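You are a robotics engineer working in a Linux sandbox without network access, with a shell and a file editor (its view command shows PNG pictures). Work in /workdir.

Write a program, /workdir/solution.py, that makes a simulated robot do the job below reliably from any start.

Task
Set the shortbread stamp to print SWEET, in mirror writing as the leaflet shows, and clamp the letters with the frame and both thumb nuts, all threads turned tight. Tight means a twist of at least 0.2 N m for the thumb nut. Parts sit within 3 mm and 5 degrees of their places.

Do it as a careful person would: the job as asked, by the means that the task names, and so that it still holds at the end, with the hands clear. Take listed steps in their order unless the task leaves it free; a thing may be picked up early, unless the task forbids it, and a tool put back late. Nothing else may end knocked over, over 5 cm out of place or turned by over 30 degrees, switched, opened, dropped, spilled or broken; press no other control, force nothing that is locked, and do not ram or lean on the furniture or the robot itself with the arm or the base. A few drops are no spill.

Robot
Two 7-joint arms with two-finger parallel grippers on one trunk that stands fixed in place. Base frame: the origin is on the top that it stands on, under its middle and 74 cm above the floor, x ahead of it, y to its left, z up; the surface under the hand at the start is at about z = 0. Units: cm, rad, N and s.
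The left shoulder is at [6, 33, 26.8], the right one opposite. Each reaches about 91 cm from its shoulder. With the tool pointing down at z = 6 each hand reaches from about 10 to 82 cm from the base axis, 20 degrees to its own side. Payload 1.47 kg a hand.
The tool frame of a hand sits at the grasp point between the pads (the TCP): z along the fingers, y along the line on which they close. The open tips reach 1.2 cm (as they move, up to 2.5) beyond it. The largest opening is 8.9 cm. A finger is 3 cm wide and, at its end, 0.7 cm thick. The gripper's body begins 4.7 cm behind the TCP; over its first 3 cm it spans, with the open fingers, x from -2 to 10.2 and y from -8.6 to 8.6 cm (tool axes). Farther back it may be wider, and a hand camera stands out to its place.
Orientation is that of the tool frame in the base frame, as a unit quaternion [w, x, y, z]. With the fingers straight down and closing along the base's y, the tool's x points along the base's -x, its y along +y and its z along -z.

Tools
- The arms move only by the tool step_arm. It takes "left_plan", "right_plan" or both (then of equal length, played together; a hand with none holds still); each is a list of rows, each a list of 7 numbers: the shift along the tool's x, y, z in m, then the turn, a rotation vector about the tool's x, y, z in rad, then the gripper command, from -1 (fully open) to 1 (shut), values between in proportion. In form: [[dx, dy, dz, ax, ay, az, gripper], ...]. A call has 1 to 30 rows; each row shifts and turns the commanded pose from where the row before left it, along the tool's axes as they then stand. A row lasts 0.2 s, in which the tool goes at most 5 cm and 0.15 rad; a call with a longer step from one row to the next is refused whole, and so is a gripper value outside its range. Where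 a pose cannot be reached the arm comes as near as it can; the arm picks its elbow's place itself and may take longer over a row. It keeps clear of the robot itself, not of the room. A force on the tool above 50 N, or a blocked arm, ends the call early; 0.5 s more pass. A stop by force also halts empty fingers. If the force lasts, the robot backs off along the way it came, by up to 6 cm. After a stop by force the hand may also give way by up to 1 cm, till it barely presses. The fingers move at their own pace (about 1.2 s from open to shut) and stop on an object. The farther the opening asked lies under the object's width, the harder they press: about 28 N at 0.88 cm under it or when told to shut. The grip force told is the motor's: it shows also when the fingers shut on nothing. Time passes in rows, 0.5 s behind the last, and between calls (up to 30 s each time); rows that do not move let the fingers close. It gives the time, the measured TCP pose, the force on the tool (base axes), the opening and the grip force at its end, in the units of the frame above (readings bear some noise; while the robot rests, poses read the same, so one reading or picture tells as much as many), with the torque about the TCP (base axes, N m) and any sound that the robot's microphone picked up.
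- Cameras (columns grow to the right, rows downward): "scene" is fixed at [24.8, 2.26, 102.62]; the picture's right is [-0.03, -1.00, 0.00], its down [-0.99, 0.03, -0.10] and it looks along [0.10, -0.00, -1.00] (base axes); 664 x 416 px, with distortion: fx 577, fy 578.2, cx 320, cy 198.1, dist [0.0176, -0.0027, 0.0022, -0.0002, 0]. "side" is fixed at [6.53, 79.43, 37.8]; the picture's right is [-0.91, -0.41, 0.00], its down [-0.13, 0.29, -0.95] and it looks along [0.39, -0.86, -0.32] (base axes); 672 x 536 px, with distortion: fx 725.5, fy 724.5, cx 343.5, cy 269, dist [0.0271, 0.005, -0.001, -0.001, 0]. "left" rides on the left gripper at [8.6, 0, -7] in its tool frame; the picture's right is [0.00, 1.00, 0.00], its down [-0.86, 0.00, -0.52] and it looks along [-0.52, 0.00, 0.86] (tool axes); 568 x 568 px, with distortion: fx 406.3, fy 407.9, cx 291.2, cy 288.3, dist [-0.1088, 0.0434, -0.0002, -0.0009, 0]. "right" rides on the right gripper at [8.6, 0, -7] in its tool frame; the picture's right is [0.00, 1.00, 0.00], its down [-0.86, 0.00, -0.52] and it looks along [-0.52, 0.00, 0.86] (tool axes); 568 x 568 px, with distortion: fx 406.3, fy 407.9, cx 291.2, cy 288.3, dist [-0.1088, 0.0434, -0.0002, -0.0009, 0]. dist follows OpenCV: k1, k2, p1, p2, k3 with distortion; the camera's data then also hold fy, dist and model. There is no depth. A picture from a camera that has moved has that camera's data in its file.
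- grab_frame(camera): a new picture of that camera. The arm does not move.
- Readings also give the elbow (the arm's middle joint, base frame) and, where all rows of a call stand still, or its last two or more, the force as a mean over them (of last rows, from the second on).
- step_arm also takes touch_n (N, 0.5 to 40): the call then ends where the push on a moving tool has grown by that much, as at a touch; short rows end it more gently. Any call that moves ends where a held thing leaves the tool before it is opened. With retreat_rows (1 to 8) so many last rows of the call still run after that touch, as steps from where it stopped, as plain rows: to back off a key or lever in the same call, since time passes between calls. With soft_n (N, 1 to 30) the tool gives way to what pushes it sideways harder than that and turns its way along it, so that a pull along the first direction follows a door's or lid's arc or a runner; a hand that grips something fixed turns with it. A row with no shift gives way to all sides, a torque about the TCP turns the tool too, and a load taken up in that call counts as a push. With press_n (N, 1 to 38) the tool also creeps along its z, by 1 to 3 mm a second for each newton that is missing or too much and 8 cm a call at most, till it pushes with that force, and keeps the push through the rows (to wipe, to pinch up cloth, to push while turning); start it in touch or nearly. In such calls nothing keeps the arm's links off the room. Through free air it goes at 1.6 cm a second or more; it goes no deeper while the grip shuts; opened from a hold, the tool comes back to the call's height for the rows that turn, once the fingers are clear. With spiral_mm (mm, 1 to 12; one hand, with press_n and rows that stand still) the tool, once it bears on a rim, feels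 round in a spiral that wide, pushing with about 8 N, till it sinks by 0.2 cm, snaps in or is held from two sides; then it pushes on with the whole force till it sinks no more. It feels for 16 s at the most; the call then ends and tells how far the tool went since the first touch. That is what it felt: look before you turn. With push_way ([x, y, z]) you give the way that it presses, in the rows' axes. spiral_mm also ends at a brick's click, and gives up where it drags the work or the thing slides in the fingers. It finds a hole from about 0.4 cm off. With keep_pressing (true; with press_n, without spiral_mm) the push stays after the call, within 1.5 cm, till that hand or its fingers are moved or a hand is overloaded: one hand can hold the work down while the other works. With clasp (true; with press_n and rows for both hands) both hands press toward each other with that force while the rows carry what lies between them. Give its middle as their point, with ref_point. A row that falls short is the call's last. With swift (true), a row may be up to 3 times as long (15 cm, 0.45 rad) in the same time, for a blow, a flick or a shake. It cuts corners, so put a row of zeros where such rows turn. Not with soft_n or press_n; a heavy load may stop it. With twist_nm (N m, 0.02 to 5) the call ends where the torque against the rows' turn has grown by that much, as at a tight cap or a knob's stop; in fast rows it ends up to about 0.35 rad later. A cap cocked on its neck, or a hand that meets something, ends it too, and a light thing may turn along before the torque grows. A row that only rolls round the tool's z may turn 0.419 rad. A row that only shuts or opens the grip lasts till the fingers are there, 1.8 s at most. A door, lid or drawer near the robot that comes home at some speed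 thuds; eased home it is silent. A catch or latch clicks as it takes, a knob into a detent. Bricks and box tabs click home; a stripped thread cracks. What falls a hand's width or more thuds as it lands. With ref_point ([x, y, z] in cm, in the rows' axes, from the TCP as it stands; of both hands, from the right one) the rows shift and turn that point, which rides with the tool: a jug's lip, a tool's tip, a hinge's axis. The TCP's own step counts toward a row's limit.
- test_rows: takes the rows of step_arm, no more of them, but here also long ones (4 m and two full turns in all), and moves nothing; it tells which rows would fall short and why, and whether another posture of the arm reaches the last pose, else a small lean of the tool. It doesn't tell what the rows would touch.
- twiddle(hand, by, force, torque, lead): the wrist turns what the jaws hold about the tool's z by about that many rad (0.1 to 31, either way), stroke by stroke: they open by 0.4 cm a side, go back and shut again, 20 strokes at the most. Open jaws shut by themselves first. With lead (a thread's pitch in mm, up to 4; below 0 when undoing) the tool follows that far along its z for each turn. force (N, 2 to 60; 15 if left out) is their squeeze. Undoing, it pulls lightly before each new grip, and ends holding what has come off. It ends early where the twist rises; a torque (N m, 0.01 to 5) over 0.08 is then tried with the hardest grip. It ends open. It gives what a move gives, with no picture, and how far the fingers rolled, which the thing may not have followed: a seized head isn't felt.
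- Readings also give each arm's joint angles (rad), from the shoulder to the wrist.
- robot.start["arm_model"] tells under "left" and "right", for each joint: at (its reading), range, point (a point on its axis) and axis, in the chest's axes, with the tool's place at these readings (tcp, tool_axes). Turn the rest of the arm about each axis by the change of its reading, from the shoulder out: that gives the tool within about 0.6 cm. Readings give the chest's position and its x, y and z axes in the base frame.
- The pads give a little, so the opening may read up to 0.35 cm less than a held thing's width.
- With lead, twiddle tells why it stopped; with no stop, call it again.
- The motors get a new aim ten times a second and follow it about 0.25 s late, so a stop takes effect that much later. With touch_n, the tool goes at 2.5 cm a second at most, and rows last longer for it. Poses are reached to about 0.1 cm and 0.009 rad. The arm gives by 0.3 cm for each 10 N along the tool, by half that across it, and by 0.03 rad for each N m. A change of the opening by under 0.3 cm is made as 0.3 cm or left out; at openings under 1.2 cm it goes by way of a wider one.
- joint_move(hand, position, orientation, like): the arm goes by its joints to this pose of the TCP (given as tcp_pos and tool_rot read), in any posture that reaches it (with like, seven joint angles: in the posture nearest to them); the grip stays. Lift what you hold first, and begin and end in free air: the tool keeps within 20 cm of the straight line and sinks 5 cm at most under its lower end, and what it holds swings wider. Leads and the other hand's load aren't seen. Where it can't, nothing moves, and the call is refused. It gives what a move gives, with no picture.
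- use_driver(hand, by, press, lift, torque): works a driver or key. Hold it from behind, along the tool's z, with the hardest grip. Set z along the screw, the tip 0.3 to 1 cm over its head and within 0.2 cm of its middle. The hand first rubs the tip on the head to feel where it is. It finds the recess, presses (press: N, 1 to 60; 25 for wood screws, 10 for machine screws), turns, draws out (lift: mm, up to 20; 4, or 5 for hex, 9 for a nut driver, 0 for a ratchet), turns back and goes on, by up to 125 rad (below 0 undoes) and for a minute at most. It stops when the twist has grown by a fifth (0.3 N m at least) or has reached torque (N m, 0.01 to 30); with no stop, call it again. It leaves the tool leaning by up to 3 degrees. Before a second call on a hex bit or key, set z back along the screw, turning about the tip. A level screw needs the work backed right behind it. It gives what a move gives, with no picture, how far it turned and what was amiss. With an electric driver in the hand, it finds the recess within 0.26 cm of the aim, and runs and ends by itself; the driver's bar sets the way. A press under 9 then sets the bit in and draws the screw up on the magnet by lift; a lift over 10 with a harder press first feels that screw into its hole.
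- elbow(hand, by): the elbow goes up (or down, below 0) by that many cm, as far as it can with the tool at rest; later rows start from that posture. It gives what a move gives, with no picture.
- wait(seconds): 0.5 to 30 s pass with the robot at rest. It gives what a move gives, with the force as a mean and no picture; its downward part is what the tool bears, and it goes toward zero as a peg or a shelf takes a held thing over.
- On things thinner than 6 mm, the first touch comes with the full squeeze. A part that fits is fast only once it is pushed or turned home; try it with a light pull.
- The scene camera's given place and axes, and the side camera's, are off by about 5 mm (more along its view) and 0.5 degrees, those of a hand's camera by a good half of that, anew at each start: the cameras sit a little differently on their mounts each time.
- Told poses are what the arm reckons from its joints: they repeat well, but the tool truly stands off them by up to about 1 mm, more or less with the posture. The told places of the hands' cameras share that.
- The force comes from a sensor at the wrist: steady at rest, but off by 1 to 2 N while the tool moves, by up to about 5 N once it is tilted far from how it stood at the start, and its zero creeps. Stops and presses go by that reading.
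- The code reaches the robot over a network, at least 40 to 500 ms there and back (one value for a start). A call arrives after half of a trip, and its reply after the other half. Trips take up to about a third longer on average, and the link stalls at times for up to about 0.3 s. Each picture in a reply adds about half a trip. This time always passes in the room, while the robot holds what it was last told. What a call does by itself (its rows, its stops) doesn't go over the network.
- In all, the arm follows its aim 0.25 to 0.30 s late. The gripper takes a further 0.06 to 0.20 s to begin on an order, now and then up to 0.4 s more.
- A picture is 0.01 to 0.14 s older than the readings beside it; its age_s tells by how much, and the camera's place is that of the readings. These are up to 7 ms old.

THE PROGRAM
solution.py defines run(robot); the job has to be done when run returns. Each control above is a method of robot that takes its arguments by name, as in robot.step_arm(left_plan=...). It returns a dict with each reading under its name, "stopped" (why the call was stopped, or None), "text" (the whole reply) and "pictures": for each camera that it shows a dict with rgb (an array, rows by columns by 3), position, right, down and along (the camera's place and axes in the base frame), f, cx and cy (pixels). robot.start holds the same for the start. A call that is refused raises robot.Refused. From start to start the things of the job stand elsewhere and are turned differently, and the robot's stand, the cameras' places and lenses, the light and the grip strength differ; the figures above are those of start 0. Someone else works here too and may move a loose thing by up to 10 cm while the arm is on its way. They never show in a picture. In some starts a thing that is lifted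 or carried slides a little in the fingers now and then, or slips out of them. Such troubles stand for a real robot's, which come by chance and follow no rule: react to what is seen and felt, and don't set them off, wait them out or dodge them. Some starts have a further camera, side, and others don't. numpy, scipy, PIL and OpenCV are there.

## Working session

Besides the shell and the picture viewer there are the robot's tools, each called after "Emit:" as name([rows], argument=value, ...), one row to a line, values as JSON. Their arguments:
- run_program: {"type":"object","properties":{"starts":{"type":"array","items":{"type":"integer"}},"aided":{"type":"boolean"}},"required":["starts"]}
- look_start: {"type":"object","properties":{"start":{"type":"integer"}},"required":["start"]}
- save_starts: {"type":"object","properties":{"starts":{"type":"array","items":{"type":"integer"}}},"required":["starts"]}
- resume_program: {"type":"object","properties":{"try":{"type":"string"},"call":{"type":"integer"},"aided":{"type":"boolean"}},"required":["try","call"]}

Start 0 reads:
clock: 0.0
left_tcp_pos: [44.41, 13.04, 26.33]
left_tool_rot: [0.0, 0.001, 1.0, 0.0]
left_wrist_force: [0.0, 0.0, 0.0]
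left_ft_torque: [0.0, 0.0, 0.0]
left_finger_gap: 8.88
left_grasp_force: 0.0
left_joint angles: [0.745, -0.15, -0.25, 2.096, -0.04, 1.19, -2.63]
left_elbow: [7.41, 33.49, 56.49]
right_tcp_pos: [36.19, -14.92, 35.75]
right_tool_rot: [0.0, 0.0, 1.0, 0.0]
right_wrist_force: [0.0, 0.0, 0.0]
right_ft_torque: [0.0, 0.0, 0.0]
right_finger_gap: 8.88
right_grasp_force: 0.0
right_joint angles: [1.011, -0.457, -0.358, 2.075, -0.155, 1.499, -2.443]
right_elbow: [2.99, -41.2, 55.3]
chest position: [0.02, 0.02, 26.81]
chest axes: [[1.0, -0.0004, 0.0], [0.0004, 1.0, 0.0], [0.0, 0.0, 1.0]]
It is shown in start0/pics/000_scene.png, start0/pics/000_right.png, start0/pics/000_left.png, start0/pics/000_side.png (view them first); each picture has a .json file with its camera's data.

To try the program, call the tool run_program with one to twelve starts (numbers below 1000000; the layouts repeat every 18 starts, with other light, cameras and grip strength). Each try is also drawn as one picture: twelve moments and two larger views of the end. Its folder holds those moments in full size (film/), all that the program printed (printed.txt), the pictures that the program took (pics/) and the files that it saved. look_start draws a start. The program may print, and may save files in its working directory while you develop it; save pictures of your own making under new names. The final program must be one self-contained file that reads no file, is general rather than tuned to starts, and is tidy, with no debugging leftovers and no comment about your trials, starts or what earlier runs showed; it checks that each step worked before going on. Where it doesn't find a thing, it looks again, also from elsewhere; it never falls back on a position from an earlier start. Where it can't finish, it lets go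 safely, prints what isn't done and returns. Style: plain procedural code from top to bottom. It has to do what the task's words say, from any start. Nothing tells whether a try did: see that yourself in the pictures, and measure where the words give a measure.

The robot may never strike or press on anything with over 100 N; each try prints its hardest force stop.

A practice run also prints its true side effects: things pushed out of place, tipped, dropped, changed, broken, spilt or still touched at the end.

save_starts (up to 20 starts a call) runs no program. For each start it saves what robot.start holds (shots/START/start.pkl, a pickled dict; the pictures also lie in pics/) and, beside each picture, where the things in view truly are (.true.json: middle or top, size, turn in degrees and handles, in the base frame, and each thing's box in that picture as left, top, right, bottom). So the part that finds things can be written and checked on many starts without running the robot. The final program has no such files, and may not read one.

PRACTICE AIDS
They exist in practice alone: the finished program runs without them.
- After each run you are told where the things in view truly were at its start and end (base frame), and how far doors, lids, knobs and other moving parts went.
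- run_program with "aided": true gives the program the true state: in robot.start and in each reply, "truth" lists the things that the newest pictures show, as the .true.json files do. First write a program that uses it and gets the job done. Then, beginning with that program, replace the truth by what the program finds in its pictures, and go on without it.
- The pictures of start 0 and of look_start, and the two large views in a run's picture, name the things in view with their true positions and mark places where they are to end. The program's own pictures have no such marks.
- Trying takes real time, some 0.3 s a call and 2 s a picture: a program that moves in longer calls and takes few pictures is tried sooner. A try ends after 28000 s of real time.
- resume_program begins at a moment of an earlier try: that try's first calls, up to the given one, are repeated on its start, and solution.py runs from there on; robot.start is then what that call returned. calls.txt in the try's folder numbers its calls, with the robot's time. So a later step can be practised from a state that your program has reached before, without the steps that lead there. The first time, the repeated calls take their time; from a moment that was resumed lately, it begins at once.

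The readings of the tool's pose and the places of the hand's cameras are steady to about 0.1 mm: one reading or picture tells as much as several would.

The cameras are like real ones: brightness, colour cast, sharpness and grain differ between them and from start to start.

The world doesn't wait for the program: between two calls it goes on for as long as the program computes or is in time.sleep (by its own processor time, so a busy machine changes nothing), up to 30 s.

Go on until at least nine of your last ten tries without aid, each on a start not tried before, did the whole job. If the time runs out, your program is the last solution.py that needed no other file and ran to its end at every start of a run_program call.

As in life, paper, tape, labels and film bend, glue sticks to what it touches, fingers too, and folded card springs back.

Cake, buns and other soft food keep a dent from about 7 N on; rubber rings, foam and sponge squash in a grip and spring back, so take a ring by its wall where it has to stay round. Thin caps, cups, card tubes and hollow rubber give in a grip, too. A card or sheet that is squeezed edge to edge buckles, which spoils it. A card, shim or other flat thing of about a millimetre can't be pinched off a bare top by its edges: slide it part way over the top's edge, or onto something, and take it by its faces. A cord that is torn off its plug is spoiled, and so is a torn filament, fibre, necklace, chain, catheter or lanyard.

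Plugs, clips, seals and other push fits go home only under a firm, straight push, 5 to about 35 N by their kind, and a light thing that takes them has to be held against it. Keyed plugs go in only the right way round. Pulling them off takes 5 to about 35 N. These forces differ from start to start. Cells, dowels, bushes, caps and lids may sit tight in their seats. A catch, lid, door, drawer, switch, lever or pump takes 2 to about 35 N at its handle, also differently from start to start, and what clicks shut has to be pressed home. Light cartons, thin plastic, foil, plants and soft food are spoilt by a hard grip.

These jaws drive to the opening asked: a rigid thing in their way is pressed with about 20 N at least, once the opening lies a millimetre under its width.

```bash
cd /workdir && ls -laR . | head -50 && cat start0/pics/*.json
```

```text
.:
total 16
drwxr-xr-x  4 agent agent 4096 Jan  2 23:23 .
drwxr-xr-x 22 root  root  4096 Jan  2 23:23 ..
drwxr-xr-x  2 agent agent 4096 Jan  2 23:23 pics
drwxr-xr-x  3 agent agent 4096 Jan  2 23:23 start0

./pics:
total 8
drwxr-xr-x 2 agent agent 4096 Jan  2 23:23 .
drwxr-xr-x 4 agent agent 4096 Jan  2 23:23 ..

./start0:
total 12
drwxr-xr-x 3 agent agent 4096 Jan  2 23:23 .
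drwxr-xr-x 4 agent agent 4096 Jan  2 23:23 ..
drwxr-xr-x 2 agent agent 4096 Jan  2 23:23 pics

./start0/pics:
total 1612
drwxr-xr-x 2 agent agent   4096 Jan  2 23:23 .
drwxr-xr-x 3 agent agent   4096 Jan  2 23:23 ..
-rw-r--r-- 1 agent agent    269 Jan  1  1970 000_left.json
-rw-r--r-- 1 agent agent 395098 Jan  1  1970 000_left.png
-rw-r--r-- 1 agent agent    271 Jan  1  1970 000_right.json
-rw-r--r-- 1 agent agent 428314 Jan  1  1970 000_right.png
-rw-r--r-- 1 agent agent    274 Jan  1  1970 000_scene.json
-rw-r--r-- 1 agent agent 334117 Jan  1  1970 000_scene.png
-rw-r--r-- 1 agent agent    269 Jan  1  1970 000_side.json
-rw-r--r-- 1 agent agent 462636 Jan  1  1970 000_side.png
{"position": [35.71, 13.04, 33.3], "right": [0.0009, 1.0, 0.0], "down": [0.8553, -0.0008, 0.5181], "along": [0.5181, -0.0005, -0.8553], "f": 406.3, "cx": 291.2, "cy": 288.3, "fy": 407.9, "dist": [-0.1088, 0.0434, -0.0002, -0.0009, 0], "model": "radial", "age_s": 0.054}{"position": [27.53, -14.79, 42.77], "right": [-0.0002, 1.0, -0.0], "down": [0.8557, 0.0001, 0.5176], "along": [0.5176, 0.0001, -0.8557], "f": 406.3, "cx": 291.2, "cy": 288.3, "fy": 407.9, "dist": [-0.1088, 0.0434, -0.0002, -0.0009, 0], "model": "radial", "age_s": 0.046}{"position": [24.8, 2.26, 102.62], "right": [-0.0294, -0.9996, 0.0], "down": [-0.9948, 0.0293, -0.0978], "along": [0.0978, -0.0029, -0.9952], "f": 577.0, "cx": 320.0, "cy": 198.1, "fy": 578.2, "dist": [0.0176, -0.0027, 0.0022, -0.0002, 0], "model": "radial", "age_s": 0.051}{"position": [6.53, 79.43, 37.8], "right": [-0.9107, -0.4131, 0.0], "down": [-0.1329, 0.293, -0.9468], "along": [0.3911, -0.8623, -0.3217], "f": 725.5, "cx": 343.5, "cy": 269.0, "fy": 724.5, "dist": [0.0271, 0.005, -0.001, -0.001, 0], "model": "radial", "age_s": 0.054}
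```

View /workdir/start0/pics/000_scene.png

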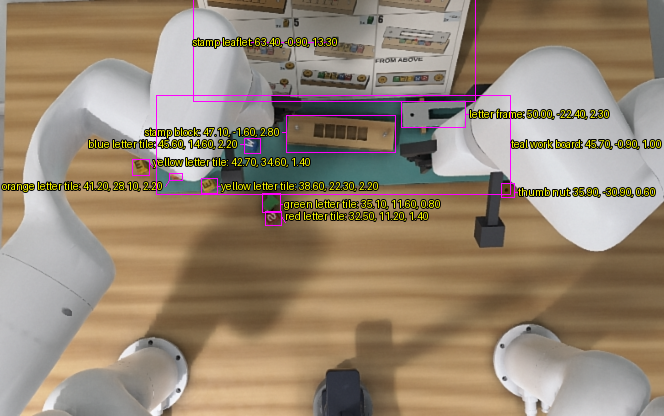

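View /workdir/start0/pics/000_right.png

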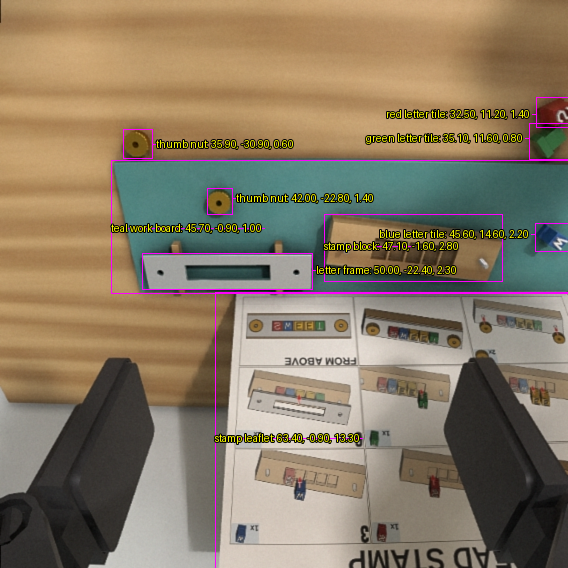

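View /workdir/start0/pics/000_left.png

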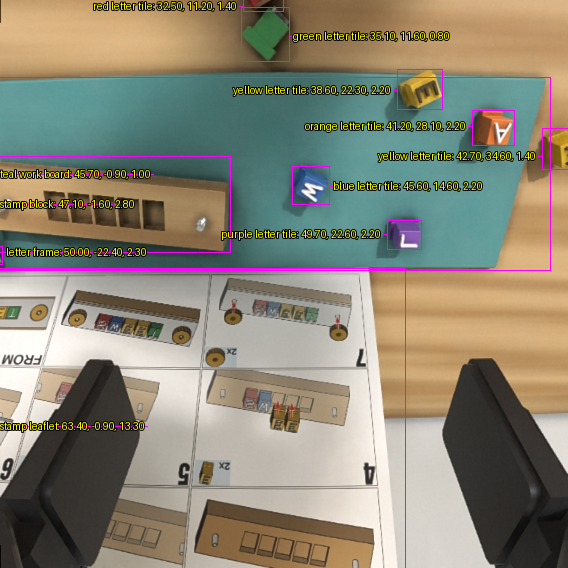

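View /workdir/start0/pics/000_side.png

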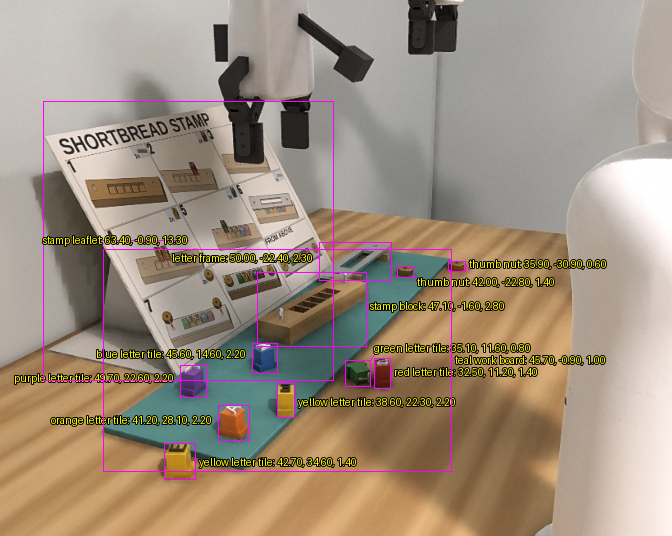

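Emit:
save_starts(starts=[0,1,2,3,4,5,6,7,8,9,10,11,12,13,14,15,16,17])

```text
shots/0: start.pkl, pics/000_scene.true.json, pics/000_right.true.json, pics/000_left.true.json, pics/000_side.true.json
shots/1: start.pkl, pics/000_scene.true.json, pics/000_right.true.json, pics/000_left.true.json, pics/000_side.true.json
shots/2: start.pkl, pics/000_scene.true.json, pics/000_right.true.json, pics/000_left.true.json, pics/000_side.true.json
shots/3: start.pkl, pics/000_scene.true.json, pics/000_right.true.json, pics/000_left.true.json, pics/000_side.true.json
shots/4: start.pkl, pics/000_scene.true.json, pics/000_right.true.json, pics/000_left.true.json, pics/000_side.true.json
shots/5: start.pkl, pics/000_scene.true.json, pics/000_right.true.json, pics/000_left.true.json, pics/000_side.true.json
shots/6: start.pkl, pics/000_scene.true.json, pics/000_right.true.json, pics/000_left.true.json, pics/000_side.true.json
shots/7: start.pkl, pics/000_scene.true.json, pics/000_right.true.json, pics/000_left.true.json, pics/000_side.true.json
shots/8: start.pkl, pics/000_scene.true.json, pics/000_right.true.json, pics/000_left.true.json, pics/000_side.true.json
shots/9: start.pkl, pics/000_scene.true.json, pics/000_right.true.json, pics/000_left.true.json, pics/000_side.true.json
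shots/10: start.pkl, pics/000_scene.true.json, pics/000_right.true.json, pics/000_left.true.json, pics/000_side.true.json
shots/11: start.pkl, pics/000_scene.true.json, pics/000_right.true.json, pics/000_left.true.json, pics/000_side.true.json
shots/12: start.pkl, pics/000_scene.true.json, pics/000_right.true.json, pics/000_left.true.json, pics/000_side.true.json
shots/13: start.pkl, pics/000_scene.true.json, pics/000_right.true.json, pics/000_left.true.json, pics/000_side.true.json
shots/14: start.pkl, pics/000_scene.true.json, pics/000_right.true.json, pics/000_left.true.json, pics/000_side.true.json
shots/15: start.pkl, pics/000_scene.true.json, pics/000_right.true.json, pics/000_left.true.json, pics/000_side.true.json
shots/16: start.pkl, pics/000_scene.true.json, pics/000_right.true.json, pics/000_left.true.json, pics/000_side.true.json
shots/17: start.pkl, pics/000_scene.true.json, pics/000_right.true.json, pics/000_left.true.json, pics/000_side.true.json
```

```bash
cd /workdir && nproc && free -g && python3 -c "import cv2, numpy, scipy, PIL, sys; print(cv2.__version__, numpy.__version__, scipy.__version__, PIL.__version__, sys.version)"; pip list 2>/dev/null | head -50
```

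```text
2
               total        used        free      shared  buff/cache   available
Mem:               3           0           3           0           0           3
Swap:              0           0           0
4.12.0 2.3.5 1.16.1 12.3.0 3.13.15 (main, Aug  5 2026, 12:25:43) [GCC 15.3.0]
```

```bash
cd /workdir && ls shots/0 shots/0/pics && cat shots/0/pics/000_side.true.json && python3 -c "
import pickle
s=pickle.load(open('shots/0/start.pkl','rb'))
for k,v in s.items():
    if k=='pictures':
        for c,p in v.items(): print(c,{a:(b if a!='rgb' else b.shape) for a,b in p.items()})
    else: print(k,':',v)
"
```

```text
shots/0:
pics
start.pkl

shots/0/pics:
000_left.json
000_left.png
000_left.true.json
000_right.json
000_right.png
000_right.true.json
000_scene.json
000_scene.png
000_scene.true.json
000_side.json
000_side.png
000_side.true.json
{"time_s": 0.0, "things": [{"name": "stamp block", "centre": [47.1, -1.6, 2.8], "size": [19.0, 5.0, 3.9], "yaw": -97.0, "tilt": 0, "foot_top_z": [0.8, 4.7], "box": [257, 272, 366, 346]}, {"name": "red letter tile", "centre": [32.5, 11.2, 1.4], "size": [1.6, 2.4, 2.8], "yaw": -153.0, "tilt": 0, "foot_top_z": [0.0, 2.8], "box": [374, 358, 390, 388]}, {"name": "blue letter tile", "centre": [45.6, 14.6, 2.2], "size": [1.6, 2.4, 2.8], "yaw": -26.0, "tilt": 0, "foot_top_z": [0.8, 3.6], "box": [252, 343, 277, 373]}, {"name": "yellow letter tile", "centre": [42.7, 34.6, 1.4], "size": [1.6, 2.4, 2.8], "yaw": 113.0, "tilt": 0, "foot_top_z": [0.0, 2.8], "box": [164, 443, 195, 479]}, {"name": "yellow letter tile", "centre": [38.6, 22.3, 2.2], "size": [1.6, 2.4, 2.8], "yaw": -153.0, "tilt": 0, "foot_top_z": [0.8, 3.6], "box": [277, 383, 294, 417]}, {"name": "green letter tile", "centre": [35.1, 11.6, 0.8], "size": [1.6, 2.4, 2.8], "yaw":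 -12.0, "tilt": 90, "foot_top_z": [0.0, 1.6], "box": [345, 360, 370, 386]}, {"name": "letter frame", "centre": [50.0, -22.4, 2.3], "size": [19.0, 4.4, 0.5], "yaw": -90.0, "tilt": 0, "foot_top_z": [2.0, 2.5], "box": [319, 242, 391, 280]}, {"name": "thumb nut", "centre": [42.0, -22.8, 1.4], "size": [2.6, 2.4, 1.1], "yaw": 29.0, "tilt": 0, "foot_top_z": [0.8, 1.9], "box": [397, 266, 413, 277]}, {"name": "thumb nut", "centre": [35.9, -30.9, 0.6], "size": [2.6, 2.4, 1.1], "yaw": -123.0, "tilt": 0, "foot_top_z": [0.0, 1.1], "box": [448, 261, 465, 271]}, {"name": "purple letter tile", "centre": [49.7, 22.6, 2.2], "size": [1.6, 2.4, 2.8], "yaw": 0.0, "tilt": 0, "foot_top_z": [0.8, 3.6], "box": [180, 365, 206, 397]}, {"name": "orange letter tile", "centre": [41.2, 28.1, 2.2], "size": [1.6, 2.4, 2.8], "yaw": -90.0, "tilt": 0, "foot_top_z": [0.8, 3.6], "box": [218, 405, 249, 440]}, {"name": "stamp leaflet", "centre": [63.4, -0.9, 13.3], "size": [42.0, 19.3, 26.5], "yaw": -90.0, "tilt": 0, "foot_top_z": [0.0, 26.5], "box": [43, 101, 333, 380]}, {"name": "teal work board", "centre": [45.7, -0.9, 1.0], "size": [66.0, 16.0, 2.0], "yaw": -90.0, "tilt": 0, "foot_top_z": [0.0, 2.0], "box": [103, 249, 451, 471]}]}stopped : None
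text : clock: 0.0
left_tcp_pos: [44.41, 13.04, 26.33]
left_tool_rot: [0.0, 0.001, 1.0, 0.0]
left_wrist_force: [0.0, 0.0, 0.0]
left_ft_torque: [0.0, 0.0, 0.0]
left_finger_gap: 8.88
left_grasp_force: 0.0
left_joint angles: [0.745, -0.15, -0.25, 2.096, -0.04, 1.19, -2.63]
left_elbow: [7.41, 33.49, 56.49]
right_tcp_pos: [36.19, -14.92, 35.75]
right_tool_rot: [0.0, 0.0, 1.0, 0.0]
right_wrist_force: [0.0, 0.0, 0.0]
right_ft_torque: [0.0, 0.0, 0.0]
right_finger_gap: 8.88
right_grasp_force: 0.0
right_joint angles: [1.011, -0.457, -0.358, 2.075, -0.155, 1.499, -2.443]
right_elbow: [2.99, -41.2, 55.3]
chest position: [0.02, 0.02, 26.81]
chest axes: [[1.0, -0.0004, 0.0], [0.0004, 1.0, 0.0], [0.0, 0.0, 1.0]]
clock : 0.0
left_tcp_pos : [44.41, 13.04, 26.33]
left_tool_rot : [0.0, 0.001, 1.0, 0.0]
left_wrist_force : [0.0, 0.0, 0.0]
left_ft_torque : [0.0, 0.0, 0.0]
left_finger_gap : 8.88
left_grasp_force : 0.0
left_joint angles : [0.745, -0.15, -0.25, 2.096, -0.04, 1.19, -2.63]
left_elbow : [7.41, 33.49, 56.49]
right_tcp_pos : [36.19, -14.92, 35.75]
right_tool_rot : [0.0, 0.0, 1.0, 0.0]
right_wrist_force : [0.0, 0.0, 0.0]
right_ft_torque : [0.0, 0.0, 0.0]
right_finger_gap : 8.88
right_grasp_force : 0.0
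right_joint angles : [1.011, -0.457, -0.358, 2.075, -0.155, 1.499, -2.443]
right_elbow : [2.99, -41.2, 55.3]
chest position : [0.02, 0.02, 26.81]
chest axes : [[1.0, -0.0004, 0.0], [0.0004, 1.0, 0.0], [0.0, 0.0, 1.0]]
scene {'position': array([ 24.8 ,   2.26, 102.62]), 'right': array([-0.0294, -0.9996,  0.    ]), 'down': array([-0.9948,  0.0293, -0.0978]), 'along': array([ 0.0978, -0.0029, -0.9952]), 'f': 577.0, 'cx': 320.0, 'cy': 198.1, 'fy': 578.2, 'dist': array([ 0.0176, -0.0027,  0.0022, -0.0002,  0.    ]), 'model': 'radial', 'age_s': 0.051, 'rgb': (416, 664, 3)}
right {'position': array([ 27.53, -14.79,  42.77]), 'right': array([-2.e-04,  1.e+00, -0.e+00]), 'down': array([8.557e-01, 1.000e-04, 5.176e-01]), 'along': array([ 5.176e-01,  1.000e-04, -8.557e-01]), 'f': 406.3, 'cx': 291.2, 'cy': 288.3, 'fy': 407.9, 'dist': array([-0.1088,  0.0434, -0.0002, -0.0009,  0.    ]), 'model': 'radial', 'age_s': 0.046, 'rgb': (568, 568, 3)}
left {'position': array([35.71, 13.04, 33.3 ]), 'right': array([9.e-04, 1.e+00, 0.e+00]), 'down': array([ 8.553e-01, -8.000e-04,  5.181e-01]), 'along': array([ 5.181e-01, -5.000e-04, -8.553e-01]), 'f': 406.3, 'cx': 291.2, 'cy': 288.3, 'fy': 407.9, 'dist': array([-0.1088,  0.0434, -0.0002, -0.0009,  0.    ]), 'model': 'radial', 'age_s': 0.054, 'rgb': (568, 568, 3)}
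side {'position': array([ 6.53, 79.43, 37.8 ]), 'right': array([-0.9107, -0.4131,  0.    ]), 'down': array([-0.1329,  0.293 , -0.9468]), 'along': array([ 0.3911, -0.8623, -0.3217]), 'f': 725.5, 'cx': 343.5, 'cy': 269.0, 'fy': 724.5, 'dist': array([ 0.0271,  0.005 , -0.001 , -0.001 ,  0.    ]), 'model': 'radial', 'age_s': 0.054, 'rgb': (536, 672, 3)}
arm_model : {'left': {'at': [0.74456, -0.14957, -0.25011, 2.09579, -0.03979, 1.19084, -2.63056], 'range': [[-3.05433, 3.05433], [-2.02458, 2.05949], [-3.05433, 3.05433], [-0.05236, 3.15905], [-3.05433, 3.05433], [-1.65806, 3.10669], [-3.05433, 3.05433]], 'point': [[6.0, 33.0, 0.0], [6.0, 33.0, 0.0], [2.79, 35.96, 28.98], [7.37, 33.51, 29.73], [37.75, 16.79, 24.23], [37.75, 16.79, 24.23], [44.38, 13.06, 14.53]], 'axis': [[0.0, 0.0, -1.0], [0.6777, 0.7354, 0.0], [0.1096, -0.101, -0.9888], [0.4766, 0.8783, -0.0369], [-0.8097, 0.4549, 0.3707], [0.4899, 0.8718, 0.0], [-0.0002, 0.0, 1.0]], 'slides': [False, False, False, False, False, False, False], 'tcp': [44.38, 13.06, -0.45], 'tool_axes': [[-1.0, 0.0008, -0.0002], [0.0008, 1.0, 0.0], [0.0002, 0.0, -1.0]]}, 'right': {'at': [1.01055, -0.45675, -0.35744, 2.07555, -0.15499, 1.49854, -2.44329], 'range': [[-3.05433, 3.05433], [-2.02458, 2.05949], [-3.05433, 3.05433], [-0.05236, 3.15905], [-3.05433, 3.05433], [-1.65806, 3.10669], [-3.05433, 3.05433]], 'point': [[6.0, -33.0, 0.0], [6.0, -33.0, 0.0], [-0.87, -43.95, 26.3], [3.04, -41.18, 28.47], [30.39, -19.78, 33.62], [30.39, -19.78, 33.62], [36.21, -14.89, 23.92]], 'axis': [[0.0, 0.0, 1.0], [-0.8472, 0.5313, 0.0], [-0.2343, -0.3736, 0.8975], [-0.6268, 0.7637, 0.1543], [0.7637, 0.6414, -0.0724], [-0.6431, 0.7658, 0.0003], [-0.0004, 0.0, -1.0]], 'slides': [False, False, False, False, False, False, False], 'tcp': [36.2, -14.89, 8.94], 'tool_axes':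 [[-1.0, -0.0002, 0.0004], [-0.0002, 1.0, 0.0], [-0.0004, 0.0, -1.0]]}}
```

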